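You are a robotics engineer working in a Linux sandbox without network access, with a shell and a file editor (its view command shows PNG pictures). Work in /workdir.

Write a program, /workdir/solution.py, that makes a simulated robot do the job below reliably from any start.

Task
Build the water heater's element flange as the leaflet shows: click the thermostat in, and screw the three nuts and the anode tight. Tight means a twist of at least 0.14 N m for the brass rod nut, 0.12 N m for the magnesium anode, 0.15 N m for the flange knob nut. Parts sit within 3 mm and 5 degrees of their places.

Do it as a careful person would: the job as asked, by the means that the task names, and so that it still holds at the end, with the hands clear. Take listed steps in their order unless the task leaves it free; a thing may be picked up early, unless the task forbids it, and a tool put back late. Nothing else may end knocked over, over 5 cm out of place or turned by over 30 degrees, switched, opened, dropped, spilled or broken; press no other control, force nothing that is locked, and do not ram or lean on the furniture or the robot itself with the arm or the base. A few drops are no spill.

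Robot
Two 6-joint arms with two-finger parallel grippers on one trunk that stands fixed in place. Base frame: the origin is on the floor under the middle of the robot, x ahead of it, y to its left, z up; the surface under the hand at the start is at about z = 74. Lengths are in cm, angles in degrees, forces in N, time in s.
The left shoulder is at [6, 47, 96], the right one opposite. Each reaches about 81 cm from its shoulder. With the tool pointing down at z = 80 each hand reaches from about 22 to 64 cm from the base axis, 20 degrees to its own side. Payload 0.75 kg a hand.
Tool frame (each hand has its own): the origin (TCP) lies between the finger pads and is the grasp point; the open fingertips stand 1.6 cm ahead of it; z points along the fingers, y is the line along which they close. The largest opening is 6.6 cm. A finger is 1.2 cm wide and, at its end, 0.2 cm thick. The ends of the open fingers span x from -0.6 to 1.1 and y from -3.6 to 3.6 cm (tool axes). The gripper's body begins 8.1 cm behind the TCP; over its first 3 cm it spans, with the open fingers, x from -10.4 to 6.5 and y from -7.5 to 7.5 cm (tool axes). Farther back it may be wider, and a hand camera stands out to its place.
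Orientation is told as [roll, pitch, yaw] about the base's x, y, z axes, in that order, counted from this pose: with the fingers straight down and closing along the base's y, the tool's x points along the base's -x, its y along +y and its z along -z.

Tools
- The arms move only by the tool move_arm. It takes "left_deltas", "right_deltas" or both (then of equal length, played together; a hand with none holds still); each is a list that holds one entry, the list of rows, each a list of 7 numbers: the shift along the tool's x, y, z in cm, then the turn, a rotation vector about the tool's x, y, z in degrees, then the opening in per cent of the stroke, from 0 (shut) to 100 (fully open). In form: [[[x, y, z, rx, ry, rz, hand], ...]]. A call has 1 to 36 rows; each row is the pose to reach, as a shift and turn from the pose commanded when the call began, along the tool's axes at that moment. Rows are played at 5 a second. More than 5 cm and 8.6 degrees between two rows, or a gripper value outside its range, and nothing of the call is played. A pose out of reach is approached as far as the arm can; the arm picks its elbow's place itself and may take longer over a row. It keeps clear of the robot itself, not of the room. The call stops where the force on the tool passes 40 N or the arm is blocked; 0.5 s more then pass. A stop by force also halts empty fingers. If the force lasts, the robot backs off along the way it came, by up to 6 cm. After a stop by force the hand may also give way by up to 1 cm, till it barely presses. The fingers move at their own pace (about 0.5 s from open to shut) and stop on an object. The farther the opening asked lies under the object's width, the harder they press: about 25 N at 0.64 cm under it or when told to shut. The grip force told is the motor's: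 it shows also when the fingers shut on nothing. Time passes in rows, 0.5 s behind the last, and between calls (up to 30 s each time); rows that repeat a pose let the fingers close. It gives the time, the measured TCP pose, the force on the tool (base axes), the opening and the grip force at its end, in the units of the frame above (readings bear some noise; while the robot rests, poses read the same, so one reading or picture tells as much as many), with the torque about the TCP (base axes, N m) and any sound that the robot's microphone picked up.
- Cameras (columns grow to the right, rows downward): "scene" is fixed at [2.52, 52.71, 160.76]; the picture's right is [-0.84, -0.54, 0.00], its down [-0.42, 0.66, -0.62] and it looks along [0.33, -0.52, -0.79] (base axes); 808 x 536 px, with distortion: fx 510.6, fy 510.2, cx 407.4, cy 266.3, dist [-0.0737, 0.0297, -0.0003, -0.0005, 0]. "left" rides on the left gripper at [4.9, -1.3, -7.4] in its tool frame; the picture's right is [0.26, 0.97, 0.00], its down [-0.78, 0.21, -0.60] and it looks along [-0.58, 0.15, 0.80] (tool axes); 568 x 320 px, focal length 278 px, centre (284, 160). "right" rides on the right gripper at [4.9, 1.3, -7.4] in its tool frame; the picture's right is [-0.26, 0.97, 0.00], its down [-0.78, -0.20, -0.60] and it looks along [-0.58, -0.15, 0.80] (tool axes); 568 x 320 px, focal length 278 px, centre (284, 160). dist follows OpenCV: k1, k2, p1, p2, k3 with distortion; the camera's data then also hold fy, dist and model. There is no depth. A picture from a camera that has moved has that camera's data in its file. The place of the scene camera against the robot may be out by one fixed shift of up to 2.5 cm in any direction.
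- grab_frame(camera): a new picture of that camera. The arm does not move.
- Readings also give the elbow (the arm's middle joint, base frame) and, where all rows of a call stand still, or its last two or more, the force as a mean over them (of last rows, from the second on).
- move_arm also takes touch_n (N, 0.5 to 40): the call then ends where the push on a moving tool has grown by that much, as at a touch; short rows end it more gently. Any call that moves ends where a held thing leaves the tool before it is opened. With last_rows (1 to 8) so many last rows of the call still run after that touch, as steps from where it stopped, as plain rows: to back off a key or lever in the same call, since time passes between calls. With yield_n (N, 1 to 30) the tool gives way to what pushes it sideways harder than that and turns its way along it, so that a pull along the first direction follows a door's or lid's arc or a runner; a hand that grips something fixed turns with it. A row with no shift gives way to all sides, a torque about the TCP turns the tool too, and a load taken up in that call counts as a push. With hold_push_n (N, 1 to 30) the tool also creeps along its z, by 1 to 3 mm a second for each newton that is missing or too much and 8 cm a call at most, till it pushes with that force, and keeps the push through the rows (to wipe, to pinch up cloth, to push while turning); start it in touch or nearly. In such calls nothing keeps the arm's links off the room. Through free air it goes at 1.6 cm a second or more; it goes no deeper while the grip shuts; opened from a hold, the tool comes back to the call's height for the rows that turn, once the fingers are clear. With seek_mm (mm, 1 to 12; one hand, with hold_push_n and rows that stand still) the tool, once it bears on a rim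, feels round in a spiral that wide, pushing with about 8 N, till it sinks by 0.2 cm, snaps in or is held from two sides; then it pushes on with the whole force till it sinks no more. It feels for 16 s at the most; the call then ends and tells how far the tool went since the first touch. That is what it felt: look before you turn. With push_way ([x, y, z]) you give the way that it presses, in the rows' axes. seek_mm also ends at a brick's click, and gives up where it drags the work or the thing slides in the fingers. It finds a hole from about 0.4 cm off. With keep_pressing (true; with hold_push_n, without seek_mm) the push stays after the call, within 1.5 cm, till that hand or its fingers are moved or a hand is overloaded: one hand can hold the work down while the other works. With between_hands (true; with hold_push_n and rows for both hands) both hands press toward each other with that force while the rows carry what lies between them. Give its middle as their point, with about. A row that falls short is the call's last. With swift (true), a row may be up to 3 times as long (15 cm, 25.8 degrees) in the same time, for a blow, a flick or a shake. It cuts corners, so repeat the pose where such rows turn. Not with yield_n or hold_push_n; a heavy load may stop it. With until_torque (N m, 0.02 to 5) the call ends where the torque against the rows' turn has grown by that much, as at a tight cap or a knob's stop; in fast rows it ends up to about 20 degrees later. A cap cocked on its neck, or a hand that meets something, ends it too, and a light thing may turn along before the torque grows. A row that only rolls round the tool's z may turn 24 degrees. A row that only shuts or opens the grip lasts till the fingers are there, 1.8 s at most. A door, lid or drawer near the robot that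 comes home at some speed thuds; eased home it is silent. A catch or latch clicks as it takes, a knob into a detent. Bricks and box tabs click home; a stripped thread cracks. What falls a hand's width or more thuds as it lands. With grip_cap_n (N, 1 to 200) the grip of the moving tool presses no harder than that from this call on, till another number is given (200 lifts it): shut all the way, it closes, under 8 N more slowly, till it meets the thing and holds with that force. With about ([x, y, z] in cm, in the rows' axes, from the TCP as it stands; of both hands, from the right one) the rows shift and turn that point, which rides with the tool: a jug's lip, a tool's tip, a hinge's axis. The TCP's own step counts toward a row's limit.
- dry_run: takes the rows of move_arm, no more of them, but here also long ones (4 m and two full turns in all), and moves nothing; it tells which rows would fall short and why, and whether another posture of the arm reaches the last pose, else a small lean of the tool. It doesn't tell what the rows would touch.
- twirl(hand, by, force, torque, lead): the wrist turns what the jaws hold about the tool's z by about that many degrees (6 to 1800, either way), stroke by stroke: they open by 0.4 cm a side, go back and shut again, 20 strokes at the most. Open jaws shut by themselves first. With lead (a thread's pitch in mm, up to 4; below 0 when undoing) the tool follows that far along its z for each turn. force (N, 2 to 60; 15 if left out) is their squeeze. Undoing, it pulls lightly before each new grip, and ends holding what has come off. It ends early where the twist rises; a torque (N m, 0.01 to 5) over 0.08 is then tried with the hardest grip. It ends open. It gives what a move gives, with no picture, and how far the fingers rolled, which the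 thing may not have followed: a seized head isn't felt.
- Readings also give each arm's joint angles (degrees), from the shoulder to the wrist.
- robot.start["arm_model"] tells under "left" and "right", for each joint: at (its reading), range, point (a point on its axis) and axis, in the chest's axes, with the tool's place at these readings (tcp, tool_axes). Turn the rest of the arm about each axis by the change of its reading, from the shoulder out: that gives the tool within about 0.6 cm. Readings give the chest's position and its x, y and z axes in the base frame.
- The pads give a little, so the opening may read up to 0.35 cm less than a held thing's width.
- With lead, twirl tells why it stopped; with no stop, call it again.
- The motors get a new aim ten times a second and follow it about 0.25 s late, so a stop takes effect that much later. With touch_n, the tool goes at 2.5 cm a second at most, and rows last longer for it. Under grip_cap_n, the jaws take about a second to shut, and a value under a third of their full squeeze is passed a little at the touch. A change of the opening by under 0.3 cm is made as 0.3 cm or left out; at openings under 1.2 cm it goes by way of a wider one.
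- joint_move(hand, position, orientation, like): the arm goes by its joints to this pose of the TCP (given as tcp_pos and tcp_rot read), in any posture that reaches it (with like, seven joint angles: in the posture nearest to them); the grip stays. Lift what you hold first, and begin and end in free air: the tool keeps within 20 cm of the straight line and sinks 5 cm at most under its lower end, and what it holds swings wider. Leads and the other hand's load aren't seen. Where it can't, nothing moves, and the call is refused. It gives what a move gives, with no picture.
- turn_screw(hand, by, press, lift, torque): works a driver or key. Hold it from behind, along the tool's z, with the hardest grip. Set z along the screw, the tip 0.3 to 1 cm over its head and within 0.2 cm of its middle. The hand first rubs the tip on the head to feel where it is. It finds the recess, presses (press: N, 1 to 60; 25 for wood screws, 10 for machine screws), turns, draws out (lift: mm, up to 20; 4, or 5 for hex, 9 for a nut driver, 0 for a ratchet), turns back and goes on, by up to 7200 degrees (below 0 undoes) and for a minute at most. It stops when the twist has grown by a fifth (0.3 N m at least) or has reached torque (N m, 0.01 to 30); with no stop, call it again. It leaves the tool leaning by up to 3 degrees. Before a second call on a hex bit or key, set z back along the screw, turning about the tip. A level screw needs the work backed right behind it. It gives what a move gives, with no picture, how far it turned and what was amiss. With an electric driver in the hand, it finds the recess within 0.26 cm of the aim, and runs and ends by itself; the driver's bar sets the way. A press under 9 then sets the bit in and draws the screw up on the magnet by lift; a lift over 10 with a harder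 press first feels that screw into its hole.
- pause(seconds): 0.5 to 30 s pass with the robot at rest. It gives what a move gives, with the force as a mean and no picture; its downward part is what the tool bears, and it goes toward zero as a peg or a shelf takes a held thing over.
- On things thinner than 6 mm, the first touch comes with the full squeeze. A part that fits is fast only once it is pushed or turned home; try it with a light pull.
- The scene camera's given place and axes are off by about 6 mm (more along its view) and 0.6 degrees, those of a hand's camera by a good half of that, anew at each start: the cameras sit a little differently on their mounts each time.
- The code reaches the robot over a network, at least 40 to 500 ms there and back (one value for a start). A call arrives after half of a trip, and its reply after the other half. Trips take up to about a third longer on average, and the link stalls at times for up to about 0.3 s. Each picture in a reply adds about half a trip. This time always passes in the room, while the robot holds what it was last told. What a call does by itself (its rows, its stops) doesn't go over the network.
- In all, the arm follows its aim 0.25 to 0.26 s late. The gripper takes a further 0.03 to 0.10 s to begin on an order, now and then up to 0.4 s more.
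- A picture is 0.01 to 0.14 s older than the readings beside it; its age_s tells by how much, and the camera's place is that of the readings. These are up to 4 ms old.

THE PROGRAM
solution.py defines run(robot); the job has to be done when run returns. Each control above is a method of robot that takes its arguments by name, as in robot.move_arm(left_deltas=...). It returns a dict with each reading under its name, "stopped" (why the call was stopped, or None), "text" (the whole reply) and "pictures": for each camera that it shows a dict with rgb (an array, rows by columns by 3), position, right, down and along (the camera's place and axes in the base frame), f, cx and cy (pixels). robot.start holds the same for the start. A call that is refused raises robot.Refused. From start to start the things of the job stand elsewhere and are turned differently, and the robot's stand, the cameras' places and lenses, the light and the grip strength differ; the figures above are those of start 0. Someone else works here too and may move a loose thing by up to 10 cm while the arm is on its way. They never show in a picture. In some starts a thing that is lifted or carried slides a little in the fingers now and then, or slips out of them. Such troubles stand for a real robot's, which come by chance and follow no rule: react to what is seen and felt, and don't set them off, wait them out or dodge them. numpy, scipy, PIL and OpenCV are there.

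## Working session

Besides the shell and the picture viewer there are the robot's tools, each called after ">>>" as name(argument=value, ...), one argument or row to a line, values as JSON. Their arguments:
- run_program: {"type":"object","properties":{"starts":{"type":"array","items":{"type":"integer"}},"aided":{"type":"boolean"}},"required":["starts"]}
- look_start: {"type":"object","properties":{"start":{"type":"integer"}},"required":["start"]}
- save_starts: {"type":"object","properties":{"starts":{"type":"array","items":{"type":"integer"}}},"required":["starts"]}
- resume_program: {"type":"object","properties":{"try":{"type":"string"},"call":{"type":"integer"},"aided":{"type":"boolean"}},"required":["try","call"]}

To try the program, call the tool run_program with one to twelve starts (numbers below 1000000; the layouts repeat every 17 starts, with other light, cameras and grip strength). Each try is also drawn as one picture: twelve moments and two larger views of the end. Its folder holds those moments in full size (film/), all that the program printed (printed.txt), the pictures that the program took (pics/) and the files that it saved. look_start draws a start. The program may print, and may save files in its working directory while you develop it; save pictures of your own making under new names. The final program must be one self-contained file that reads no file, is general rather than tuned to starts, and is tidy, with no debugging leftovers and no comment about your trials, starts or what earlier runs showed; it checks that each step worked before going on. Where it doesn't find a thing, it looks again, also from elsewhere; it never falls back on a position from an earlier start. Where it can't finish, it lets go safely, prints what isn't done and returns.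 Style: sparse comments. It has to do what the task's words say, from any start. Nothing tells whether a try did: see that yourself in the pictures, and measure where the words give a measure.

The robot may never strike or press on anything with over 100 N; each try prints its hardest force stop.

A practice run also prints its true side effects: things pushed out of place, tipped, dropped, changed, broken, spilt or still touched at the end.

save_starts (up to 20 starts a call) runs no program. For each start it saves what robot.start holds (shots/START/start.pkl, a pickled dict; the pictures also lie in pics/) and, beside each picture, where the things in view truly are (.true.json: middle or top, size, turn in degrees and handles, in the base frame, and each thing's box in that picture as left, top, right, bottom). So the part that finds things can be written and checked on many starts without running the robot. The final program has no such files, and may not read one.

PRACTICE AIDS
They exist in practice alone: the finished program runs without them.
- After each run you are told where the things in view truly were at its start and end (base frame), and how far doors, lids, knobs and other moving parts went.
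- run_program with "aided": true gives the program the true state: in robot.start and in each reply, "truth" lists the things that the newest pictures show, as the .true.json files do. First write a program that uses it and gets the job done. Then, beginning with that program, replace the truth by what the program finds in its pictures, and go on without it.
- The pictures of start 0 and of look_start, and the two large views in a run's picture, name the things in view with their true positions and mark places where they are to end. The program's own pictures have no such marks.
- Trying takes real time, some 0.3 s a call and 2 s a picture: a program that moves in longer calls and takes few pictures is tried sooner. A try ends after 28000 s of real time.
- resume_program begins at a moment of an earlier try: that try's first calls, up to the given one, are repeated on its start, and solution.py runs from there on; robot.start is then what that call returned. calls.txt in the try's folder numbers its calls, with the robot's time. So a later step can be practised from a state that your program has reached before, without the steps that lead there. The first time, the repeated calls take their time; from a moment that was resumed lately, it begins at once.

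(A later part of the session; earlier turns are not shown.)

```bash
cd /workdir && cat src/50_grasp.py src/60_steps.py x_tools.py x_turn.py
```

```text
# ---------------------------------------------------------------- choosing grips

PAD = vec(0.3, 0, 1.0)  # the spot of the finger that is set on a part
HEADINGS = range(-180, 180, 10)
# For each kind: its width, the heights to hold it at and the tilts of the tool, the best first.
HOLDS = {"thermostat": (2.6, [1.8], (36, 30, 43, 50, 56)), "block": (4.6, [1.35], (42, 35, 48, 53, 26, 15, 5)),
         "nut": (2.45, [1.15], (40, 32, 48, 55, 22, 10)), "knob": (2.55, [1.7, 2.2], (42, 34, 50, 57, 24, 10)),
         "flange": (5.3, [13.6], (52, 60, 44, 36)), "gasket": (0.95, [1.35], (42, 48, 53, 35, 25)),
         "anode": (2.1, [17.2], (40, 48, 32, 56, 24))}
KEYED = ("thermostat", "flange")


class Grip:
    """A way to hold a part: the tool's pose in the part's frame, and the part's width there."""

    def __init__(self, heading, tilt, spot, width, cost):
        R = tool_turn(heading, tilt)
        self.pose = Pose(spot - R @ PAD, R)
        self.heading, self.tilt, self.width, self.cost = heading, tilt, width, cost
        self.opening = min(FULL_OPENING, width + (1.1 if width < 1.5 else 1.5))


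def grips(part):
    """Families of grips that differ in their heading alone."""
    width, heights, tilts = HOLDS[part.kind]
    axis, asides = ROD if part.kind == "flange" else vec(0, 0), (5.12, -5.12) if part.kind == "gasket" else (0,)
    for (i, height), (j, tilt), aside in itertools.product(enumerate(heights), enumerate(tilts), asides):
        headings, widths = ((0, 90, 180, -90), (2.6, 2, 2.6, 2)) if part.kind == "thermostat" else (HEADINGS, [width] * 36)
        yield [Grip(h, tilt, rot_z(h) @ [0, aside, height] + [*axis, 0], w, 0.06 * i + 0.03 * j) for h, w in zip(headings, widths)]


def backed(tool):
    return tool.shifted(0.8 * UP - 3.5 * tool.R[:, 2])


def roominess(cell, arm, part, poses, opening):
    """About 1 where the hand has room and reach to spare at all the poses, below 0 where it has none."""
    path = np.array([arm.solve(pose) for pose in poses])
    slack = arm.slack(path)
    if slack < 0 or np.abs(np.diff(path, axis=0)).max(initial=0) > 60:
        return -1.0
    gaps = cell.gaps(arm, path, opening, [part], loaded=False)
    hand = hand_balls(opening, arm.sign)
    wanted = np.full(gaps.shape[1], 1.5)
    wanted[:len(hand)] = np.clip(0.15 + 0.11 * (np.linalg.norm(hand[:, :3] - [0, 0, 1.7], axis=1) - opening / 2), 0.25, 1.2)
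    return min((gaps / wanted).min() * 1.3 - 0.3, 0.5 + slack / 30, 1.0) - np.abs(path[0, 3::2]).sum() / 1500


def ratings(cell, arm, part, pose, family, rise):
    """How well each grip serves to lift the part from a pose or to lower it there."""
    scores = []
    for grip in family:
        tool = pose @ grip.pose
        poses = [backed(tool), tool, tool.shifted(rise / 2 * UP), tool.shifted(rise * UP)]
        scores.append(roominess(cell, arm, part, poses, grip.opening) - grip.cost)
    return np.array(scores)


class Plan:
    """The best arm and grip to take a part from one pose and lower it by rise to another."""

    def __init__(self, cell, part, start, goal, rise):
        self.score, self.part = -1.0, part
        for arm, family in itertools.product(cell.arms, grips(part)):
            if 1 - family[0].cost <= self.score:
                continue
            takes = ratings(cell, arm, part, start, family, lift_of(part))
            if takes.max() <= self.score:
                continue
            puts = ratings(cell, arm, part, goal, family, rise)
            i = j = np.minimum(takes, puts).argmax()
            if part.kind not in KEYED:
                i, j = takes.argmax(), puts.argmax()
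            if min(takes[i], puts[j]) > self.score:
                self.score, self.arm, self.grip = min(takes[i], puts[j]), arm, family[i]
                self.goal = goal @ Pose(R=rot_z(family[j].heading - family[i].heading))


def lift_of(part):
    return 6.5 if part.kind == "anode" else 3.0


# ---------------------------------------------------------------- handling parts

def pick(cell, plan):
    arm, part, grip = plan.arm, plan.part, plan.grip
    cell.travel(arm, arm.solve(backed(part.pose @ grip.pose)), grip=grip.opening)
    note("pre", cell.fit(part, [cell.look(arm)], [0.3, 0.3, 0.05, 0.5, 0.5, 1]), part)
    pose = part.pose @ grip.pose
    arm.glide(pose.shifted(0.9 * UP), pace=1.2)
    arm.come_down(pose)
    note("arrive", pose.step_to(arm.tool))
    arm.squeeze(0, 200)
    note("shut", arm.opening, pose.step_to(arm.tool))
    if abs(arm.opening + 0.1 - grip.width) > 0.4:
        arm.squeeze(grip.opening)
        arm.glide(backed(pose), pace=1)
        raise Trouble(f"the grip missed the {part.kind}")
    part.put(part.pose.shifted(pose.R[:, 1] * (pose.R[:, 1] @ (arm.tool.p - pose.p))), None, arm)
    arm.held = part
    arm.glide(arm.tool.shifted(lift_of(part) * UP), pace=0.8, free=False)
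    note("held", cell.fit(part, [cell.look(arm)], [0.2, 0.2, 0.2, 1, 1, 1]), part)


def release(plan):
    arm, part = plan.arm, plan.part
    part.put(part.pose)
    arm.held = None
    arm.relax()
    arm.squeeze(plan.grip.opening)
    arm.glide(backed(arm.tool), pace=0.8, free=False)


def watch(cell, plan, above, mark, distance):
    """Brings the part over its place and the other hand's camera to see it from the side."""
    arm, part, watcher = plan.arm, plan.part, cell.other(plan.arm)
    path = [arm.solve(pose @ part.local.inv) for pose in (above.shifted(1.5 * UP), plan.goal, plan.goal.toward(above, 0.5))]
    cell.make_way(arm, path)
    cell.travel(arm, path[0])
    heading = bearing(arm.tool.R[:, 2]) + watcher.sign * 90
    cell.travel(watcher, cell.find_view(watcher, part, above(mark), heading, 25, distance, path), grip=FULL_OPENING)


def recheck(cell, plan, tag="check"):
    before = plan.part.pose
    found = cell.fit(plan.part, [cell.look(a) for a in cell.arms], [0.25, 0.25, 0.25, 2, 2, 2])
    note(tag, found, plan.part, before.step_to(plan.part.pose), plan.goal.step_to(plan.part.pose))


def line_up(cell, plan, above, tolerance=0.1):
    """Brings the held part to a pose, as both cameras see it."""
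    arm, part = plan.arm, plan.part
    recheck(cell, plan, "over")
    for attempt in range(3):
        arm.settle(above @ part.local.inv, 0.7 * tolerance, part.local.p, tries=2)
        recheck(cell, plan, "align")
        if np.linalg.norm((part.pose.p - above.p)[:2]) < tolerance * (1 + attempt / 2) and np.abs(above.step_to(part.pose)[3:]).max() < 1.5:
            break


def thread_on(cell, plan, entry, force, mark=(0, 0, 0.8), distance=15, depth=0.3):
    """Lowers the part onto the rod, stud or hole that it meets at the height entry, feeling for the fit."""
    arm, part = plan.arm, plan.part
    above = plan.goal.shifted((entry + 0.7 - plan.goal.p[2]) * UP)
    watch(cell, plan, above, mark, distance)
    for _ in range(4):
        line_up(cell, plan, above)
        arm.slide(*np.outer(np.linspace(0.3, 2.2, 6), -UP))
        note("plain", plan.goal.step_to(part.pose), state(arm))
        if part.pose.p[2] > entry - depth:
            arm.press(force, seek_mm=3)
            cell.loosen(0.1)
            note("seek", plan.goal.step_to(part.pose), said(arm))
        recheck(cell, plan)
        if part.pose.p[2] < entry - depth:
            return
        arm.glide(above.shifted(UP) @ part.local.inv, pace=0.6, free=False)
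    raise Trouble(f"the {part.kind} does not go on")


def lower(cell, plan):
    arm, part = plan.arm, plan.part
    path = [arm.solve(plan.goal.shifted(h * UP) @ part.local.inv) for h in np.arange(part.pose.p[2] - plan.goal.p[2] - 0.7, -0.6, -0.7)]
    arm.play(path, pace=1, free=False)
    note("lower", plan.goal.step_to(part.pose), state(arm))
    for _ in range(3):
        if part.pose.p[2] > plan.goal.p[2] + 0.2:
            arm.press(4, rows=8)
            note("lower", plan.goal.step_to(part.pose))


def planned(cell, part, goal, entry):
    plan = Plan(cell, part, part.pose, goal, entry + 2 - goal.p[2])
    note("plan", part.kind, round(plan.score, 2), plan.arm.side, plan.grip.heading, plan.grip.tilt, plan.goal.yaw + plan.grip.heading)
    if plan.score < 0.1:
        raise Trouble(f"no grip for the {part.kind}")
    pick(cell, plan)
    return plan


def seat(part, pose):
    part.put(pose)
    part.seated = True


def click_thermostat(cell, part):
    plan = planned(cell, part, Pose([*SOCKET, 1.0]), 1.5)
    thread_on(cell, plan, 1.5, 8, depth=0.15)
    plan.arm.press(20)
    note("click", plan.goal.step_to(part.pose), plan.arm.heard)
    release(plan)
    seat(part, plan.goal)


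def stack_block(cell, part, level):
    plan = planned(cell, part, Pose([*ROD, PEDESTAL_TOP + level * BLOCK_HEIGHT]), ROD_TOP)
    thread_on(cell, plan, ROD_TOP, 6)
    lower(cell, plan)
    release(plan)
    seat(part, plan.goal)


class Strokes:
    """The arm and grips with the longest free swing round a part on its thread."""

    def __init__(self, cell, part, seat):
        self.cell, self.part, self.axis, best = cell, part, seat.p, 0
        for arm, family in itertools.product(cell.arms, grips(part)):
            run = []
            for grip in family:
                poses = [Pose(p) @ grip.pose for p in (seat.p, np.r_[seat.p[:2], part.pose.p[2]])]
                run = run + [grip] if roominess(cell, arm, part, poses, grip.opening) > 0.35 else []
                if min(len(run), 14) - 8 * grip.cost > best:
                    best, self.arm, self.grips = min(len(run), 14) - 8 * grip.cost, arm, run[-14:][::-1]
        if best < 2:
            raise Trouble(f"no room to turn the {part.kind}")
        self.swing = self.grips[0].heading - self.grips[-1].heading

    def pose(self, turned):
        return Pose(np.r_[self.axis[:2], self.part.pose.p[2]], rot_z(-turned)) @ self.grips[0].pose

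    def path(self, start, end, step=7.5):
        n = int(np.ceil(abs(end - start) / step))
        return [self.arm.solve(self.pose(a)) for a in np.linspace(start, end, n + 1)]

    def begin(self):
        arm, pose = self.arm, self.pose(0)
        self.cell.make_way(arm, self.path(0, self.swing, 20))
        self.cell.travel(arm, arm.solve(backed(pose)), grip=self.grips[0].opening)
        arm.glide(pose.shifted(0.6 * UP), pace=1.2)
        arm.come_down(pose)


import pickle,time
np.set_printoptions(precision=2,suppress=True,linewidth=220)
KIND={'ceramic element block':'block','sheathed flange':'flange','flange gasket':'gasket','stem thermostat':'thermostat','brass rod nut':'nut','flange knob nut':'knob','magnesium anode':'anode','element carrier':'carrier'}
class Spy:
    # records truth and pictures
    def __init__(s,robot): s.r=robot; s.start=robot.start; s.Refused=robot.Refused; s.truth=robot.start.get('truth',[]); s.n=0; s.t=0; s.last=None; s.log=[]
    def __getattr__(s,k):
        f=getattr(s.r,k)
        def g(**kw):
            r=f(**kw); s.n+=1; s.last=r; s.t=r.get('t',s.t)
            s.log.append((s.n,k,kw,{a:b for a,b in r.items() if a not in ('pictures',)}))
            if k=='grab_frame': s.pic=r['pictures'][kw['camera']]; s.truth=r.get('truth',[])
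            return r
        return g
def all_truth(robot):
    T=[]
    for t in robot.start['truth']+robot.grab_frame(camera='scene')['truth']:
        if not any(t['name']==u['name'] and np.linalg.norm(np.array(t['centre'])-u['centre'])<1 for u in T): T.append(t)
    return T
def truth_parts(cell,T):
    b=[t for t in T if 'board' in t['name']][0]; C=vec(b['centre'][0]+3,b['centre'][1],74.9); cell.C=C; cell.set_origin(Pose(C))
    for t in T:
        k=KIND.get(t['name'])
        if k and k!='carrier':
            p=Part(k,Pose()); p.put(Pose(vec(*t['centre'])-C-[0,0,p.height/2],rot_z(t['yaw']+90))); cell.parts.append(p)
            if k in ('thermostat','anode'): cell.parts.append(Part('tray' if k=='thermostat' else 'cup',Pose(p.pose.p*[1,1,0])))
def pack(view,robot,**k):
    pic=dict(robot.pic); pic['rgb']=cv2.imencode('.png',pic['rgb'])[1]
    return dict(side=view.arm.side,q=view.q,opening=view.opening,pic=pic,cam=(view.node.pose.p,view.node.pose.R),truth=robot.truth,other=(view.others[0].pose.p,view.others[0].pose.R),eye=(view.arm.eye.p,view.arm.eye.R),**k)
def start_up(robot):
    cell=Cell(robot); G.update(robot=robot,cell=cell); truth_parts(cell,all_truth(robot))
    for arm in cell.arms: arm.glide(arm.tool.shifted(UP*max(0.1,30-arm.tool.p[2])))
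    for arm in cell.arms: cell.travel(arm,REST)
    for arm in cell.arms:
        s=arm.sign
        first=True
        for pt,h,tl,d in [(vec(0,0,3),s*45,5,36),(vec(0,0,5),s*5,20,30),(vec(0,0,6),s*90,15,30),(vec(0,0,8),s*45,45,22),(vec(0,0,3),s*30,20,20),(vec(-6,0,0),s*140,0,32)]:
            q=arm.solve(cell.view_pose(arm,pt,h,tl,d))
            if arm.slack(q)<0 or cell.gaps(arm,[q]).min()<2: continue
            cell.travel(arm,q); first=not cell.learn_from(cell.snap(arm),40 if first else 10) and first
        cell.travel(arm,REST)
    return cell
def tr(robot,cell,part):
    c=[t for t in robot.truth if KIND.get(t['name'])==part.kind]
    for t in robot.truth:
        if 'carrier' in t['name']: cell.C=vec(*t['centre'][:2],74.9)
    if not c: return 'unseen'
    t=min(c,key=lambda t:np.linalg.norm(vec(*t['centre'])-cell.C-part.middle))
    return 'err %s yaw %.1f/%s lean %.1f/%s'%(part.middle-(vec(*t['centre'])-cell.C),part.pose.yaw,t['yaw']+90,part.pose.lean,t['tilt'])
SHOTS=[]
def keep(cell,tag):
    for e in cell.found:
        im=cv2.resize(e.view.rgb[:,:,::-1],None,fx=2,fy=2,interpolation=cv2.INTER_CUBIC)
        for u,o,s in zip(e.pixels,e.offset,e.strength):
            q=(u+0.5)*2-0.5; cv2.circle(im,(int(q[0]*16),int(q[1]*16)),14,(0,255,0) if abs(o)<1.1 and s>0.3 else (255,0,255),-1,cv2.LINE_AA,4)
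        im=np.ascontiguousarray(im[::-1,::-1]); cv2.putText(im,tag,(260,24),0,0.8,(0,255,255),2); cv2.imwrite('o%03d_%s.jpg'%(len(SHOTS),tag),im); SHOTS.append(tag)
def state(arm): return '%s F%s M%s %s'%(arm.opening,arm.reply[arm.side+'_ft_force'],arm.reply[arm.side+'_moment'],[l for l in arm.reply['text'].split('\n') if 'sound' in l.lower() or 'heard' in l.lower()])

import io,base64,traceback
def checkpoint(robot,name,*objs):
    class P(pickle.Pickler):
        def persistent_id(s,o):
            if o is robot: return 'robot'
            if isinstance(o,type) and o.__module__==__name__: return o.__name__
            if isinstance(o,dict) and 'pictures' in o and 'text' in o: return 'reply'
    for o in objs:
        if hasattr(o,'found'): o.found=[]
    with open('ck_%s.pkl'%name,'wb') as f: P(f).dump((robot.n,objs))
    print('CHECKPOINT',name,'call',robot.n)
def restore(robot):
    class U(pickle.Unpickler):
        def persistent_load(s,k): return robot if k=='robot' else robot.start if k=='reply' else globals()[k]
    robot.n,objs=U(io.BytesIO(base64.b64decode(STATE))).load()
    G.update(robot=robot,cell=objs[0])
    for p in objs[0].parts:
        f=Part(p.kind,Pose()); p.solids,p.screens,p.bulk,p.height,p.radius=f.solids,f.screens,f.bulk,f.height,f.radius
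    return objs
def run(robot):
    robot=Spy(robot)
    try: main(robot)
    except Exception: print(traceback.format_exc()[-1200:])
    pickle.dump(robot.log,open('log.pkl','wb'))
def said(arm): return ' | '.join(l for l in arm.reply['text'].split('\n') if l.strip() and 'joints allow' not in l and not l.startswith(('left_','right_','chest','t:')))[:400]
def kind(cell,k): return [p for p in cell.parts if p.kind==k]

def truth_of(robot,cell,part):
    c=[t for t in robot.truth if KIND.get(t['name'])==part.kind]
    if not c: return 'unseen'
    t=min(c,key=lambda t:np.linalg.norm(vec(*t['centre'])-cell.C-part.middle))
    return 'T %s yaw %s tilt %s'%(vec(*t['centre'])-cell.C-[0,0,part.height/2],t['yaw'],t['tilt'])

G={}
def note(tag,*a):
    robot,cell=G['robot'],G['cell']; out=[]
    for v in a:
        if isinstance(v,Part):
            out.append(tr(robot,cell,v)); keep(cell,tag)
        elif isinstance(v,tuple): out.append('(%s)'%' '.join('%.2f'%x for x in v))
        elif isinstance(v,float): out.append('%.2f'%v)
        else: out.append(str(v))
    print('%4d %s'%(robot.t,tag),*out)

SIG=[[45.9, 28.6], [61.0, 3.4], [55.0, 35.7], [40.2, 6.9], [60.4, 15.9], [35.4, 44.7], [39.1, 31.6], [59.5, 24.1], [36.6, 4.3], [51.8, 36.8], [49.8, 22.2], [31.0, 24.5], [32.6, 35.5], [38.4, 39.8], [29.8, 5.2], [39.7, 0.1], [40.8, 14.4]]
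def layout_no(cell):
    p=(kind(cell,'nut')[0].middle+cell.C)[:2]; return int(np.linalg.norm(np.array(SIG)-p,axis=1).argmin())
def zt(robot,cell,arm,part):
    robot.grab_frame(camera='scene'); r=truth_of(robot,cell,part)
    if r=='unseen': robot.grab_frame(camera=arm.side); r=truth_of(robot,cell,part)
    return r
def rub(robot,cell,S,cycles,side=0.8,length=2.0,pace=1.3,back=0.35):
    arm,part=S.arm,S.part; t=robot.t
    pose=S.pose(S.swing/2); across=pose.R[:,1]*np.sign(pose.R[:,1]@np.cross(UP,pose.R[:,2])); ahead=np.cross(across,UP)
    h=length/2
    loop=[(-h,-side),(0,-side),(h,-side),(h,0),(h,side),(0,side),(-h,side),(-h,0)]
    path=[arm.solve(pose.shifted((a+back)*ahead+b*across)) for a,b in loop]*cycles+[arm.solve(pose)]
    arm.play(path,pace=pace,grip=S.grips[0].width+0.5,free=False)
    print('rub %d side %.1f L %.1f %.1fs'%(cycles,side,length,robot.t-t),pose.step_to(arm.tool)[:3],arm.heard,zt(robot,cell,arm,part))
def twist(robot,cell,S,cap,swing,step=2,**opt):
    arm,part=S.arm,S.part; t=robot.t; a0=(S.swing-swing)/2
    arm.play([arm.solve(S.pose(a0))],grip=S.grips[0].opening,free=False)
    arm.squeeze(0,cap); m0=arm.twist; w=arm.opening
    try: arm.play(S.path(a0,a0+swing,step),pace=4,free=False,**opt); stop=''
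    except Trouble as e: stop=str(e)[20:160]
    a=S.grips[0].heading-bearing(arm.tool.R[:,2])
    print('twist cap',cap,opt,'w',w,'m0',m0,'turned %.0f'%wrap(a-a0),S.pose(a).step_to(arm.tool)[:3],state(arm),arm.heard,stop,zt(robot,cell,arm,part))
    arm.relax(); arm.squeeze(S.grips[0].opening)
    return stop
def screw(robot,cell,part,seat_z,strip=False,**k):
    S=Strokes(cell,part,Pose([*part.pose.p[:2],seat_z])); print('strokes',S.arm.side,S.grips[0].heading,S.swing,S.grips[0].tilt); S.begin()
    S.arm.play(S.path(0,S.swing/2)); print(zt(robot,cell,S.arm,part))
    rub(robot,cell,S,1,**k); rub(robot,cell,S,1,**k)
    for n in range(5):
        rub(robot,cell,S,4,**k); part.put(part.pose.shifted(-UP*min(0.2,part.pose.p[2]-seat_z)))
    sw=min(S.swing,50)
    for n in range(3):
        if twist(robot,cell,S,200,sw,until_torque=0.12): break
    for u in (0.2,0.3,0.45,0.7)[:4 if strip else 1]: twist(robot,cell,S,200,sw,until_torque=u)
    S.arm.glide(backed(S.arm.tool),pace=0.8); seat(part,Pose([*part.pose.p[:2],seat_z]))
def do_flange(cell,stem):
    f=kind(cell,'flange')[0]; plan=planned(cell,f,Pose([0,0,3.5]),18)
    thread_on(cell,plan,18,8,(0,0,3),28)
    for z in ((13.4,) if stem else ())+(5.4,):
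        plan.arm.glide(plan.goal.shifted((z+2.2-3.5)*UP)@f.local.inv,pace=0.8,free=False)
        w=cell.other(plan.arm); cell.travel(w,cell.find_view(w,f,vec(0,0,z+2),bearing(plan.arm.tool.R[:,2])+w.sign*90,25,28,[plan.arm.aim,plan.arm.solve(plan.goal@f.local.inv)]))
        line_up(cell,plan,plan.goal.shifted((z+0.7-3.5)*UP))
        plan.arm.slide(*np.outer(np.linspace(0.3, 2.2, 6), -UP)); recheck(cell,plan)
        if f.pose.p[2]>z-0.4: plan.arm.press(8,seek_mm=3); note('seek',said(plan.arm)); recheck(cell,plan)
    lower(cell,plan); release(plan); seat(f,plan.goal)
def do_gasket(cell):
    g=kind(cell,'gasket')[0]; plan=planned(cell,g,Pose([0,0,3.75]),19.1)
    above=plan.goal.shifted(UP*16.5); watch(cell,plan,above,(0,0,0),24); recheck(cell,plan)
    plan.arm.glide(plan.goal.shifted(3*UP)@g.local.inv,pace=1)
    watch(cell,plan,plan.goal.shifted(1.7*UP),(0,0,0),22); line_up(cell,plan,plan.goal.shifted(1.7*UP))
    lower(cell,plan); recheck(cell,plan); release(plan); seat(g,plan.goal)
    note('gasket',cell.fit(g,[cell.look(a) for a in cell.arms],[.2,.2,.3,2,2,1]),g)
def do_knob(robot,cell,n,**k):
    p=sorted([p for p in kind(cell,'knob') if not p.seated],key=lambda p:-p.pose.p[1])[0 if n==0 else -1]
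    plan=planned(cell,p,Pose([*STUDS[n],4.8]),5.4); thread_on(cell,plan,5.4,6); z=p.pose.p[2]; release(plan); p.put(Pose([*STUDS[n],z]))
    screw(robot,cell,p,3.75,**k)
def do_anode(robot,cell,**k):
    p=kind(cell,'anode')[0]
    plan=planned(cell,p,Pose([*BOSS,5.3]),5.8); thread_on(cell,plan,5.8,6,(0,0,3),18); z=p.pose.p[2]; release(plan); p.put(Pose([*BOSS,z]))
    screw(robot,cell,p,4.5,**k)
def main(robot):
    cell=start_up(robot); n=layout_no(cell); print('layout',n,robot.t)
    if n in (0,7):
        nut=kind(cell,'nut')[0]
        plan=planned(cell,nut,Pose([*ROD,17.3]),ROD_TOP); thread_on(cell,plan,ROD_TOP,6); release(plan); nut.put(plan.goal)
        screw(robot,cell,nut,16.6,True,**({} if n==0 else dict(side=1.3,length=2.4)))
    if n==5:
        click_thermostat(cell,kind(cell,'thermostat')[0]); do_flange(cell,True); do_gasket(cell)
    if n==13:
        do_flange(cell,False); do_knob(robot,cell,1,strip=True)
    if n==12:
        do_flange(cell,False); do_anode(robot,cell,strip=True)
    if n==15:
        do_flange(cell,False); do_gasket(cell); do_knob(robot,cell,0,side=1.2)
```

```bash
cd /workdir && ls runs | tail -20 && for d in runs/025_*; do echo == $d; cut -c1-230 $d/printed.txt | head -60; done
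```

```text
019_start0
020_start0
021_start0
022_start0
023_start0
024_start18
024_start19
024_start20
024_start23
024_start25
024_start26
024_start28
024_start31
024_start33
025_start0
025_start12
025_start13
025_start15
025_start5
025_start7
== runs/025_start0
layout 0 60.4
  60 plan nut 0.89 left 120 40 -50.00
  67 pre (29.89 0.51) err [-0.01  0.18 -0.01] yaw 104.0/104.0 lean 0.1/0
  70 arrive [ 0.15 -0.02 -0.03 -0.17  0.08 -0.44]
  72 shut 2.30 [ 0.16 -0.03 -0.04 -0.22  0.02 -0.58]
  73 held (38.26 0.65) err [-0.18  0.09 -0.09] yaw 103.8/106.0 lean 0.7/1
  84 over (43.41 0.57) err [-0.01 -0.02 -0.  ] yaw -170.1/192.0 lean 0.2/1 [-0.09 -0.12 -0.1   0.04 -0.09 -0.07] [-0.31 -0.12  2.6   0.17  0.08 -0.07]
  90 align (49.32 0.64) err [ 0.04 -0.    0.04] yaw -169.9/193.0 lean 0.6/1 [ 0.01 -0.12  0.05 -0.47 -0.   -0.03] [ 0.14 -0.01  1.34 -0.57  0.08  0.05]
  95 align (50.84 0.66) err [0.01 0.02 0.03] yaw -170.0/193.0 lean 0.8/1 [ 0.02 -0.11  0.06 -0.21  0.14 -0.04] [ 0.01 -0.19  1.33 -0.74  0.24  0.04]
 102 align (51.45 0.64) err [0.   0.02 0.01] yaw -169.9/193.0 lean 0.2/1 [ 0.05 -0.13  0.01 -0.15 -0.11 -0.01] [ 0.1  -0.08  1.21 -0.21 -0.05  0.07]
 105 plain [ 0.11  0.03 -0.11 -0.63 -0.46  0.2 ] 2.24 F[-9.0, 10.3, 14.6] M[0.2, 0.25, 0.0] []
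 105 check (49.92 0.63) err [ 0.02  0.02 -0.01] yaw -169.8/196.0 lean 1.2/0 [-0.08 -0.02  0.1  -0.3  -0.24 -0.01] [ 0.03  0.01 -0.01 -0.93 -0.7   0.19]
strokes left 0 130 40
T [ 0.   1.2 17.3] yaw 106.0 tilt 0
rub 1 side 0.8 L 2.0 3.0s [ 0.06  0.21 -0.37]  T [ 0.   1.2 17.3] yaw 75.0 tilt 0
rub 1 side 0.8 L 2.0 2.9s [ 0.16  0.32 -0.41]  T [ 0.   1.2 17.3] yaw 45.0 tilt 0
rub 4 side 0.8 L 2.0 7.9s [ 0.18  0.45 -0.47]  T [ 0.   1.2 17.2] yaw -105.0 tilt 0
rub 4 side 0.8 L 2.0 7.8s [-0.06  0.43 -0.66]  T [ 0.   1.2 17.2] yaw 122.0 tilt 0
rub 4 side 0.8 L 2.0 7.8s [ 0.04  0.35 -0.1 ]  T [ 0.   1.2 17.1] yaw -2.0 tilt 0
rub 4 side 0.8 L 2.0 7.8s [-0.01  0.39 -0.27]  T [ 0.   1.2 17.1] yaw -136.0 tilt 0
rub 4 side 0.8 L 2.0 7.8s [ 0.12  0.13 -0.26]  T [ 0.   1.2 17.1] yaw 95.0 tilt 0
twist cap 200 {'until_torque': 0.12} w 2.37 m0 0.04 turned 50 [-0.01  0.2  -0.72] 2.37 F[-1.6, 0.7, 0.0] M[0.01, -0.08, 0.11] []   T [-0.1  1.2 17.1] yaw 45.0 tilt 0
twist cap 200 {'until_torque': 0.12} w 2.3 m0 0.01 turned 51 [-0.52 -0.07 -0.82] 2.3 F[-4.8, 2.3, -0.9] M[-0.1, -0.28, 0.1] []   T [-0.6  1.  17. ] yaw -7.0 tilt 0
twist cap 200 {'until_torque': 0.12} w 2.21 m0 0.04 turned 51 [-0.37 -0.17 -0.75] 2.21 F[-0.4, -2.1, -1.1] M[0.03, -0.08, 0.06] []   T [-0.4  1.3 17. ] yaw -23.0 tilt 0
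twist cap 200 {'until_torque': 0.2} w 2.05 m0 0.08 turned 51 [-0.65 -0.05 -0.91] 2.05 F[-6.9, 3.5, -0.2] M[0.05, -0.24, 0.04] []   T [-0.7  1.6 17. ] yaw -66.0 tilt 0
twist cap 200 {'until_torque': 0.3} w 1.98 m0 0.01 turned 51 [-0.94 -0.28 -0.76] 2.02 F[-6.6, 4.2, -0.8] M[-0.06, -0.26, 0.08] []   T [-1.   1.8 17. ] yaw -111.0 tilt 0
twist cap 200 {'until_torque': 0.45} w 1.95 m0 0.02 turned 52 [-1.08 -0.3  -0.78] 1.95 F[-10.6, 7.1, -0.3] M[-0.02, -0.28, 0.06] []   T [-1.1  2.  17. ] yaw -159.0 tilt 0
twist cap 200 {'until_torque': 0.7} w 1.95 m0 -0.06 turned 51 [-0.89 -0.27 -0.8 ] 1.95 F[-9.5, 7.4, -0.2] M[0.05, -0.2, 0.11] []   T [-0.9  2.2 17. ] yaw 153.0 tilt 0
== runs/025_start12
layout 12 47.3
  47 plan flange 0.88 right 70 52 70.00
  51 pre (65.81 0.61) err [-0.06  0.02  0.07] yaw 0.0/0.0 lean 0.4/0
  55 arrive [ 0.07  0.14 -0.04  0.06 -0.14 -0.15]
  56 shut 5.20 [ 0.02  0.15 -0.08  0.04 -0.21 -0.03]
  58 held (67.95 0.51) err [-0.27 -0.32  0.21] yaw 0.5/-1.0 lean 3.3/3
  67 over (300.30 0.67) err [-0.    0.01  0.12] yaw -2.3/-3.0 lean 2.8/3 [ 0.72  0.96 -0.03  3.9  -2.99 -2.05] [ 0.24  0.5  15.13  2.14 -1.74 -2.29]
ution.py", line 1332, in do_flange
    thread_on(cell,plan,18,8,(0,0,3),28)
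    ~~~~~~~~~^^^^^^^^^^^^^^^^^^^^^^^^^^^
  File "solution.py", line 1105, in thread_on
    line_up(cell, plan, above)
    ~~~~~~~^^^^^^^^^^^^^^^^^^^
  File "solution.py", line 1093, in line_up
    arm.settle(above @ part.local.inv, 0.7 * tolerance, part.local.p, tries=2)
    ~~~~~~~~~~^^^^^^^^^^^^^^^^^^^^^^^^^^^^^^^^^^^^^^^^^^^^^^^^^^^^^^^^^^^^^^^^
  File "solution.py", line 287, in settle
    self.slide(top, top, mend + 1.4 * UP, mend + 0.6 * UP, mend + 0.2 * UP, mend)
    ~~~~~~~~~~^^^^^^^^^^^^^^^^^^^^^^^^^^^^^^^^^^^^^^^^^^^^^^^^^^^^^^^^^^^^^^^^^^^
  File "solution.py", line 262, in slide
    self.send([self.command.shifted(self.stand.R.T @ d) for d in offsets + offsets[-1:] * rest], options)
    ~~~~~~~~~^^^^^^^^^^^^^^^^^^^^^^^^^^^^^^^^^^^^^^^^^^^^^^^^^^^^^^^^^^^^^^^^^^^^^^^^^^^^^^^^^^^^^^^^^^^^
  File "solution.py", line 244, in send
    raise Trouble(f"the {self.side} arm stopped: {reply['stopped']}")
<run_path>.Trouble: the right arm stopped: stopped in row 7 (right hand): the force on the tool passed its limit at 40 N (the readings are from after the stop); the commanded pose is now the measured one

== runs/025_start13
layout 13 60.5
  60 plan flange 0.89 right 30 52 30.00
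  66 pre (59.80 0.61) err [ 0.04 -0.04  0.04] yaw 98.0/98.0 lean 0.2/0
  70 arrive [-0.06  0.06 -0.15 -0.21 -0.    0.13]
  71 shut 5.31 [-0.08  0.08 -0.14  0.21  0.12 -0.01]
  73 held (101.35 0.80) err [-0.11 -0.06 -0.08] yaw 97.9/98.0 lean 2.6/2
  83 over (94.27 0.24) err [-0.75 -0.76  0.46] yaw -1.2/-15.0 lean 1.6/12 [ 0.37  0.16  0.15 -0.04 -0.11 -0.38] [ 0.15 -0.35 15.56 -0.7   1.45 -1.24]
  90 align (97.08 0.24) err [-0.4  -0.49  0.52] yaw 0.3/-14.0 lean 0.8/11 [ 0.29  0.37  0.03  1.19 -0.39  0.25] [ 0.23  0.49 15.02  0.61  0.49  0.29]
  97 align (95.64 0.24) err [-0.33 -0.44  0.56] yaw -0.1/-15.0 lean 0.4/10 [ 0.33  0.13  0.06  0.2  -1.19 -0.11] [ 0.42  0.05 15.16 -0.09 -0.38 -0.1 ]
 102 align (129.35 0.30) err [-0.07 -0.27  0.61] yaw 0.7/-15.0 lean 3.7/10 [ 0.66  0.52  0.04  2.42 -2.97  0.78] [ 0.66  0.48 15.03  1.84 -3.19  0.71]
 105 plain [ 0.51  0.19 12.53  1.58 -3.09  0.65] 5.15 F[3.1, 6.1, -5.1] M[-0.07, 0.24, -0.1] []
 105 check (182.01 0.41) err [ 0.04 -0.18  0.71] yaw -1.0/-15.0 lean 7.9/9 [ 0.79  0.43  0.16  2.17 -3.85 -1.64] [ 1.29  0.61 12.69  3.69 -6.98 -0.99]
 111 over (173.00 0.41) err [ 0.17 -0.08  0.67] yaw -2.5/-14.0 lean 0.7/1 [ 0.2   0.03 -0.15  0.36 -1.16 -2.47] [-0.25  0.17  3.37  0.39 -0.53 -2.51]
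 115 align (194.96 0.46) err [ 0.12 -0.06  0.65] yaw -2.3/-12.0 lean 0.4/0 [ 0.01  0.06  0.   -0.08  0.24 -2.37] [-0.02  0.09  2.55 -0.32  0.31 -2.32]
 122 align (202.84 0.48) err [ 0.06 -0.09  0.71] yaw -1.8/-9.0 lean 0.8/0 [-0.14  0.01  0.08 -0.2   0.72 -2.02] [-0.34  0.07  2.61 -0.29  0.74 -1.77]
 129 align (199.60 0.48) err [ 0.02 -0.01  0.62] yaw -2.6/-7.0 lean 0.3/0 [-0.06  0.07 -0.07  0.16  0.38 -2.72] [-0.12 -0.    2.52  0.08  0.34 -2.58]
 132 check (202.01 0.50) err [ 0.08 -0.01  0.31] yaw -4.0/-8.0 lean 1.7/2 [-0.59 -0.35 -0.22 -1.75  2.71 -1.2 ] [-0.04  0.12  2.21  0.19  1.66 -4.02]
 149 seek the right tool went since the first touch: [-0.4, -0.28, -0.02]
 149 check (292.57 0.73) err [ 0.   -0.03 -0.08] yaw -3.4/-5.0 lean 0.6/0 [ 0.66  0.48 -0.42  1.83 -2.57 -1.78] [ 0.08 -0.2   1.82  0.19 -0.56 -3.37]
 152 lower [ 0.67  0.32  1.7   2.4  -0.32 -2.37] 5.15 F[-1.2, -0.6, 16.8] M[0.12, 0.44, 0.04] []
 154 lower [-0.2  -0.47  1.76 -0.06  0.89 -1.66]
 157 lower [-0.28 -0.57  1.77 -0.32  1.05 -1.52]
 159 lower [-0.3  -0.59  1.77 -0.39  1.12 -1.52]
 163 plan knob 0.89 right 100 42 80.00
 174 pre (56.68 0.77) err [-0.22  0.07  0.01] yaw 22.0/22.0 lean 0.0/0
 178 arrive [-0.12  0.02 -0.12  0.12  0.28  0.04]
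 179 shut 2.41 [ 0.05  0.06 -0.17  0.09 -0.2   0.11]
 181 held (52.62 0.66) err [-0.21  0.14  0.08] yaw 22.4/22.0 lean 1.3/1
 194 over (70.16 0.64) err [ 0.03 -0.05  0.05] yaw -19.9/-20.0 lean 0.9/0 [ 0.02 -0.08 -0.03  0.64 -0.29 -0.  ] [ 0.04 -0.03  2.75  0.68 -0.54  0.09]
 201 align (71.96 0.63) err [-0.03 -0.08  0.02] yaw -19.6/-20.0 lean 0.1/1 [ 0.04  0.07  0.01  0.23  0.08 -0.08] [0.17 0.13 1.42 0.13 0.   0.37]
 206 align (68.35 0.61) err [-0.07 -0.05 -0.03] yaw -19.7/-20.0 lean 0.4/1 [ 0.04  0.06 -0.02  0.12  0.34 -0.08] [0.02 0.05 1.17 0.08 0.35 0.33]
 209 plain [ 0.46  0.47  0.88  1.66 -0.48 -0.26] 2.41 F[-5.0, -7.2, 18.5] M[-0.08, 0.2, 0.14] []
 226 seek [ 0.5   0.59  0.9   0.85 -0.47 -0.8 ] the right tool went since the first touch: [0.06, 0.16, 0.01]
 226 check (63.74 0.62) err [ 0.05 -0.06  0.  ] yaw -20.8/-22.0 lean 0.8/1 [ 0.06  0.06  0.   -0.24 -0.08 -0.02] [ 0.56  0.65  0.9   0.6  -0.55 -0.82]
 228 over (72.82 0.67) err [ 0.05 -0.05  0.05] yaw -18.8/-20.0 lean 1.6/3 [ 0.04  0.03  0.01  0.26 -0.32 -0.02] [-0.38 -0.77  0.95 -1.16  1.15  1.15]
 236 align (65.10 0.61) err [-0.03 -0.   -0.  ] yaw -19.7/-21.0 lean 0.8/2 [-0.01  0.08  0.01  0.14  0.59 -0.07] [-0.14 -0.01  1.2  -0.24  0.79  0.28]
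 242 align (67.36 0.64) err [ 0.01 -0.02 -0.04] yaw -19.8/-21.0 lean 0.6/2 [ 0.08  0.07 -0.01  0.11  0.14 -0.04] [-0.2  -0.03  1.06 -0.3   0.57  0.23]
 247 align (75.82 0.72) err [-0.03 -0.06 -0.06] yaw -19.8/-21.0 lean 0.2/1 [ 0.06  0.04 -0.03 -0.05 -0.19 -0.04] [ 0.17  0.23  1.44 -0.19 -0.03  0.19]
 250 plain [ 0.52  0.62  0.88  1.24 -0.73 -0.41] 2.38 F[-5.5, -4.9, 16.8] M[-0.1, 0.22, 0.16] []
 267 seek [ 0.73  0.79  0.52  0.36 -0.86 -2.7 ] the right tool went since the first touch: [0.21, 0.24, -0.35]
 267 check (65.20 0.66) err [-0.02 -0.02  0.04] yaw -22.7/-25.0 lean 0.7/3 [ 0.05  0.07  0.02 -1.03  1.   -0.05] [ 0.78  0.86  0.54 -0.7   0.11 -2.75]
 270 over (69.92 0.66) err [-0.02  0.02  0.03] yaw -19.7/-22.0 lean 1.9/4 [ 0.05  0.06  0.02  0.08 -0.01 -0.09] [-0.65 -0.2   0.64 -0.86  1.69  0.33]
 277 align (71.01 0.68) err [ 0.02 -0.05  0.02] yaw -20.0/-23.0 lean 0.6/2 [ 0.06  0.04  0.02  0.01  0.12 -0.1 ] [ 0.21  0.14  1.42 -0.25  0.58  0.04]
 282 align (69.07 0.65) err [ 0.01 -0.03 -0.04] yaw -19.8/-23.0 lean 0.5/2 [ 0.08  0.09 -0.02  0.02 -0.03 -0.1 ] [ 0.1   0.06  1.26 -0.28  0.44  0.16]
 285 plain [ 0.06  0.08 -0.23  0.1   0.42  0.09] 2.28 F[-8.9, -9.8, 13.7] M[-0.33, 0.17, 0.06] []
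 285 check (77.55 0.78) err [ 0.05  0.02 -0.05] yaw -20.0/-32.0 lean 1.4/0 [-0.   -0.03  0.08  1.25 -0.72 -0.05] [ 0.06  0.05 -0.15  1.35 -0.29  0.04]
strokes right 140 120 34
T [ 0.  -7.   4.7] yaw -121.0 tilt 0
rub 1 side 0.8 L 2.0 3.1s [0.2  0.24 0.34]  T [ 0.  -7.   4.7] yaw 161.0 tilt 0
rub 1 side 0.8 L 2.0 3.0s [0.19 0.14 0.38]  T [ 0.  -7.   4.6] yaw 88.0 tilt 0
rub 4 side 0.8 L 2.0 7.9s [0.26 0.2  0.36]  T [ 0.  -7.   4.5] yaw 74.0 tilt 0
rub 4 side 0.8 L 2.0 7.8s [0.24 0.07 0.38]  T [ 0.  -7.   4.4] yaw 73.0 tilt 0
rub 4 side 0.8 L 2.0 7.9s [0.21 0.1  0.34]  T [ 0.  -7.   4.2] yaw 64.0 tilt 0
rub 4 side 0.8 L 2.0 7.8s [0.21 0.16 0.4 ]  T [ 0.  -7.   4.1] yaw 66.0 tilt 0
rub 4 side 0.8 L 2.0 7.9s [0.18 0.08 0.32]  T [ 0. -7.  4.] yaw 81.0 tilt 0
twist cap 200 {'until_torque': 0.12} w 2.28 m0 -0.13 turned 50 [0.11 0.07 0.27] 2.28 F[6.2, 4.4, -1.2] M[-0.12, 0.31, 0.04] []   T [ 0.1 -7.   4. ] yaw 31.0 tilt 0
twist cap 200 {'until_torque': 0.12} w 2.34 m0 0.07 turned 50 [0.16 0.15 0.39] 2.31 F[5.8, 6.3, -2.5] M[-0.02, -0.01, 0.06] []   T [ 0.1 -7.   4. ] yaw -15.0 tilt 0
twist cap 200 {'until_torque': 0.12} w 2.31 m0 0.03 turned 50 [0.26 0.2  0.33] 2.28 F[8.6, 7.9, -3.7] M[0.04, 0.01, 0.04] []   T [ 0.1 -7.   3.9] yaw -61.0 tilt 0
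twist cap 200 {'until_torque': 0.2} w 2.34 m0 0.04 turned 50 [0.24 0.21 0.35] 2.28 F[8.0, 7.7, -4.6] M[0.06, 0.01, -0.02] []   T [ 0.1 -7.   3.9] yaw -105.0 tilt 0
twist cap 200 {'until_torque': 0.3} w 2.34 m0 -0.11 turned 50 [0.22 0.11 0.37] 2.31 F[6.1, 5.4, -1.4] M[-0.09, 0.17, 0.02] []   T [ 0.2 -7.   3.9] yaw -152.0 tilt 0
== runs/025_start15
layout 15 51.7
  51 plan flange 0.88 right 70 52 70.00
  56 pre (50.80 0.53) err [-0.06  0.04 -0.01] yaw 0.0/0.0 lean 0.1/0
  60 arrive [-0.01 -0.07 -0.11 -0.02  0.08  0.33]
  61 shut 5.24 [-0.03 -0.09 -0.16 -0.02  0.15  0.2 ]
  63 held (52.10 0.40) err [-0.25 -0.44  0.32] yaw 0.5/-2.0 lean 2.6/4
  73 over (117.77 0.28) err [-0.25 -0.11  0.18] yaw -1.0/-3.0 lean 2.7/6 [-0.04  0.46 -0.02  0.11  0.67 -1.24] [-0.43 -0.04 15.09 -1.74  2.04 -0.95]
  79 align (149.87 0.35) err [-0.2   0.06  0.18] yaw -1.1/-2.0 lean 1.2/6 [ 0.05  0.63  0.15  2.72 -0.66 -1.36] [ 0.02  0.7  14.88  0.99  0.61 -1.1 ]
  87 align (192.64 0.44) err [-0.13  0.09  0.08] yaw -0.6/-1.0 lean 4.3/5 [ 0.56  0.59 -0.06  3.21 -3.2  -0.75] [ 0.6   0.59 15.51  2.95 -3.12 -0.57]
ution.py", line 1332, in do_flange
    thread_on(cell,plan,18,8,(0,0,3),28)
    ~~~~~~~~~^^^^^^^^^^^^^^^^^^^^^^^^^^^
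  File "solution.py", line 1105, in thread_on
    line_up(cell, plan, above)
    ~~~~~~~^^^^^^^^^^^^^^^^^^^
  File "solution.py", line 1093, in line_up
    arm.settle(above @ part.local.inv, 0.7 * tolerance, part.local.p, tries=2)
    ~~~~~~~~~~^^^^^^^^^^^^^^^^^^^^^^^^^^^^^^^^^^^^^^^^^^^^^^^^^^^^^^^^^^^^^^^^
  File "solution.py", line 287, in settle
    self.slide(top, top, mend + 1.4 * UP, mend + 0.6 * UP, mend + 0.2 * UP, mend)
    ~~~~~~~~~~^^^^^^^^^^^^^^^^^^^^^^^^^^^^^^^^^^^^^^^^^^^^^^^^^^^^^^^^^^^^^^^^^^^
  File "solution.py", line 262, in slide
    self.send([self.command.shifted(self.stand.R.T @ d) for d in offsets + offsets[-1:] * rest], options)
    ~~~~~~~~~^^^^^^^^^^^^^^^^^^^^^^^^^^^^^^^^^^^^^^^^^^^^^^^^^^^^^^^^^^^^^^^^^^^^^^^^^^^^^^^^^^^^^^^^^^^^
  File "solution.py", line 244, in send
    raise Trouble(f"the {self.side} arm stopped: {reply['stopped']}")
<run_path>.Trouble: the right arm stopped: stopped in row 5 (right hand): the force on the tool passed its limit at 40 N (the readings are from after the stop); the commanded pose is now the measured one

== runs/025_start5
layout 5 40.9
  40 plan thermostat 0.56 left 0 36 0.00
  46 pre (139.43 0.89) err [0.02 0.07 0.01] yaw 0.1/0.0 lean 0.1/0
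  50 arrive [ 0.13  0.08  0.03  0.16 -0.21  0.28]
  51 shut 2.50 [ 0.19  0.04  0.04 -0.07 -0.2   0.1 ]
  53 held (137.57 0.89) err [ 0.06 -0.01 -0.04] yaw 0.0/0.0 lean 0.9/1
  63 over (164.68 0.94) err [ 0.    0.05 -0.1 ] yaw 1.2/0.0 lean 0.6/1 [-0.03  0.07 -0.08  0.23  0.12  1.05] [-0.14  0.2   2.15  0.42  0.37  1.17]
  69 align (165.38 0.92) err [ 0.11  0.05 -0.08] yaw 0.3/0.0 lean 1.1/1 [-0.04  0.    0.05 -0.05  0.27 -0.13] [-0.09 -0.07  1.17  0.71  0.89  0.3 ]
  75 align (163.79 0.90) err [ 0.08 -0.01 -0.06] yaw 0.5/0.0 lean 0.5/0 [-0.06  0.    0.06 -0.01  0.4   0.21] [ 0.04  0.07  1.29 -0.21  0.4   0.46]
  77 plain [ 0.07 -0.03 -0.07 -0.18 -0.13  0.34] 2.5 F[-7.0, 7.9, 12.9] M[0.19, 0.2, 0.13] []
  77 check (129.81 0.91) err [ 0.02 -0.01 -0.14] yaw 0.4/-1.0 lean 0.9/1 [-0.05  0.01  0.08  0.07 -0.8   0.03] [ 0.02 -0.02  0.01 -0.11 -0.93  0.37]
  79 click [ 0.12 -0.05 -0.09 -0.05 -1.45  0.44] 
  83 plan flange 0.86 right 70 52 70.00
  88 pre (72.61 0.73) err [-0.09 -0.15  0.09] yaw 0.0/0.0 lean 0.5/0
  91 arrive [-0.03  0.06 -0.1   0.07 -0.04  0.16]
  92 shut 5.23 [ 0.01 -0.   -0.12 -0.    0.05  0.04]
  94 held (59.79 0.49) err [-0.29 -0.58  0.4 ] yaw 0.6/-3.0 lean 2.9/4
 111 over (117.30 0.29) err [-0.07 -0.3   0.33] yaw 1.0/-3.0 lean 2.6/3 [ 0.18  0.16  0.09 -0.63 -0.36  0.72] [-0.02 -0.45 15.14 -2.58  0.42  1.02]
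 117 align (309.89 0.73) err [0.04 0.01 0.09] yaw -4.3/-4.0 lean 2.7/3 [ 0.39  0.96 -0.14  4.12 -2.13 -4.35] [ 0.27  0.95 14.7   2.53 -0.87 -4.27]
 123 align (137.33 0.34) err [0.29 0.08 1.31] yaw 0.4/-3.0 lean 1.3/3 [-0.04 -0.09 -0.15 -1.01  0.31  1.73] [-0.05  0.11 19.91 -1.27  0.33  0.37]
Traceback (most recent call last):
  File "solution.py", line 1271, in run
    try: main(robot)
         ~~~~^^^^^^^
  File "solution.py", line 1362, in main
    click_thermostat(cell,kind(cell,'thermostat')[0]); do_flange(cell,True); do_gasket(cell)
                                                       ~~~~~~~~~^^^^^^^^^^^
  File "solution.py", line 1332, in do_flange
    thread_on(cell,plan,18,8,(0,0,3),28)
    ~~~~~~~~~^^^^^^^^^^^^^^^^^^^^^^^^^^^
  File "solution.py", line 1106, in thread_on
    arm.slide(*np.outer(np.linspace(0.3, 2.2, 6), -UP))
    ~~~~~~~~~^^^^^^^^^^^^^^^^^^^^^^^^^^^^^^^^^^^^^^^^^^
  File "solution.py", line 262, in slide
    self.send([self.command.shifted(self.stand.R.T @ d) for d in offsets + offsets[-1:] * rest], options)
    ~~~~~~~~~^^^^^^^^^^^^^^^^^^^^^^^^^^^^^^^^^^^^^^^^^^^^^^^^^^^^^^^^^^^^^^^^^^^^^^^^^^^^^^^^^^^^^^^^^^^^
  File "solution.py", line 244, in send
    raise Trouble(f"the {self.side} arm stopped: {reply['stopped']}")
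<run_path>.Trouble: the right arm stopped: stopped in row 5 (right hand): the force on the tool passed its limit at 40 N (the readings are from after the stop); the commanded pose is now the measured one

== runs/025_start7
layout 7 42.2
  42 plan nut 0.91 left -120 32 -40.00
  47 pre (38.04 0.66) err [ 0.02  0.04 -0.  ] yaw 74.0/74.0 lean 0.0/0
  52 arrive [ 0.2  -0.21 -0.1  -0.04 -0.6  -0.32]
  53 shut 2.23 [ 0.18 -0.25 -0.13 -0.03 -0.47 -0.18]
  54 held (37.24 0.62) err [ 0.02 -0.01 -0.02] yaw 73.9/65.0 lean 1.1/2
  64 over (51.72 0.65) err [ 0.07  0.02 -0.16] yaw 80.4/72.0 lean 0.8/2 [ 0.05  0.15 -0.16  0.05 -0.66  0.09] [ 0.08  0.12  2.44  0.14 -0.82  0.37]
  70 align (44.15 0.58) err [ 0.03 -0.02 -0.09] yaw 80.2/72.0 lean 0.5/1 [ 0.01  0.1  -0.07  0.2  -0.39  0.02] [ 0.03  0.08  1.11  0.47 -0.28  0.25]
  73 plain [ 0.08 -0.15 -0.1  -0.05 -0.88  0.42] 2.23 F[-5.4, 5.1, 12.9] M[0.2, 0.25, -0.01] []
  73 check (42.66 0.58) err [ 0.05 -0.01 -0.12] yaw 80.4/72.0 lean 0.8/0 [-0.03  0.15 -0.02  0.62  0.37 -0.04] [ 0.06 -0.   -0.12  0.57 -0.52  0.38]
strokes left 20 130 40
T [ 0.   1.2 17.3] yaw -18.0 tilt 0
rub 1 side 1.3 L 2.4 3.5s [-0.02  0.09  0.3 ]  T [ 0.   1.2 17.2] yaw -89.0 tilt 0
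rub 1 side 1.3 L 2.4 3.6s [-0.04  0.2   0.3 ]  T [ 0.   1.2 17.2] yaw -179.0 tilt 0
rub 4 side 1.3 L 2.4 10.2s [-0.02  0.1   0.3 ]  T [ 0.   1.2 17.1] yaw 178.0 tilt 0
rub 4 side 1.3 L 2.4 10.2s [-0.07  0.13  0.27]  T [ 0.   1.2 17. ] yaw 177.0 tilt 0
rub 4 side 1.3 L 2.4 10.2s [-0.06  0.19  0.28]  T [ 0.   1.2 16.9] yaw 180.0 tilt 0
rub 4 side 1.3 L 2.4 10.2s [-0.11  0.09  0.25]  T [ 0.   1.2 16.8] yaw 169.0 tilt 0
rub 4 side 1.3 L 2.4 10.2s [-0.01  0.07  0.31]  T [ 0.   1.2 16.7] yaw 167.0 tilt 0
twist cap 200 {'until_torque': 0.12} w 2.37 m0 -0.09 turned 50 [-0.13  0.01  0.35] 2.24 F[-5.0, 3.5, 0.1] M[-0.1, -0.14, 0.06] []   T [ 0.   1.2 16.7] yaw 131.0 tilt 0
twist cap 200 {'until_torque': 0.12} w 2.24 m0 -0.1 turned 50 [-0.11 -0.06  0.3 ] 2.24 F[-2.4, 0.9, -0.2] M[-0.01, -0.14, 0.09] []   T [ 0.   1.2 16.7] yaw 87.0 tilt 0
twist cap 200 {'until_torque': 0.12} w 2.25 m0 -0.08 turned 50 [-0.11 -0.08  0.37] 2.24 F[-2.3, 1.0, 0.0] M[-0.08, -0.15, 0.06] []   T [ 0.   1.2 16.7] yaw 42.0 tilt 0
twist cap 200 {'until_torque': 0.2} w 2.23 m0 -0.06 turned 50 [-0.04 -0.26  0.49] 2.23 F[-2.2, 0.2, -0.2] M[-0.01, -0.21, 0.18] []   T [ 0.   1.2 16.7] yaw -2.0 tilt 0
twist cap 200 {'until_torque': 0.3} w 2.28 m0 -0.02 turned 24 [-0.09 -0.01 -0.01] 2.25 F[-1.4, 1.4, 0.1] M[-0.14, -0.08, -0.08] []  : stopped in row 15 (left hand): the torque grew by the amount asked; the commanded pose is now th
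twist cap 200 {'until_torque': 0.45} w 2.39 m0 -0.17 turned 50 [-0.09 -0.1   0.07] 2.38 F[-2.4, 3.2, 0.7] M[0.11, 0.03, 0.06] []   T [ 0.   1.2 16.7] yaw -18.0 tilt 0
twist cap 200 {'until_torque': 0.7} w 2.37 m0 0.07 turned 48 [-0.59 -0.98  1.16] 0.0 F[1.1, -1.5, 0.4] M[0.04, -0.05, 0.0] []  : stopped in row 25 (left hand): the held thing left the tool; the commanded pose is now the measured o
```

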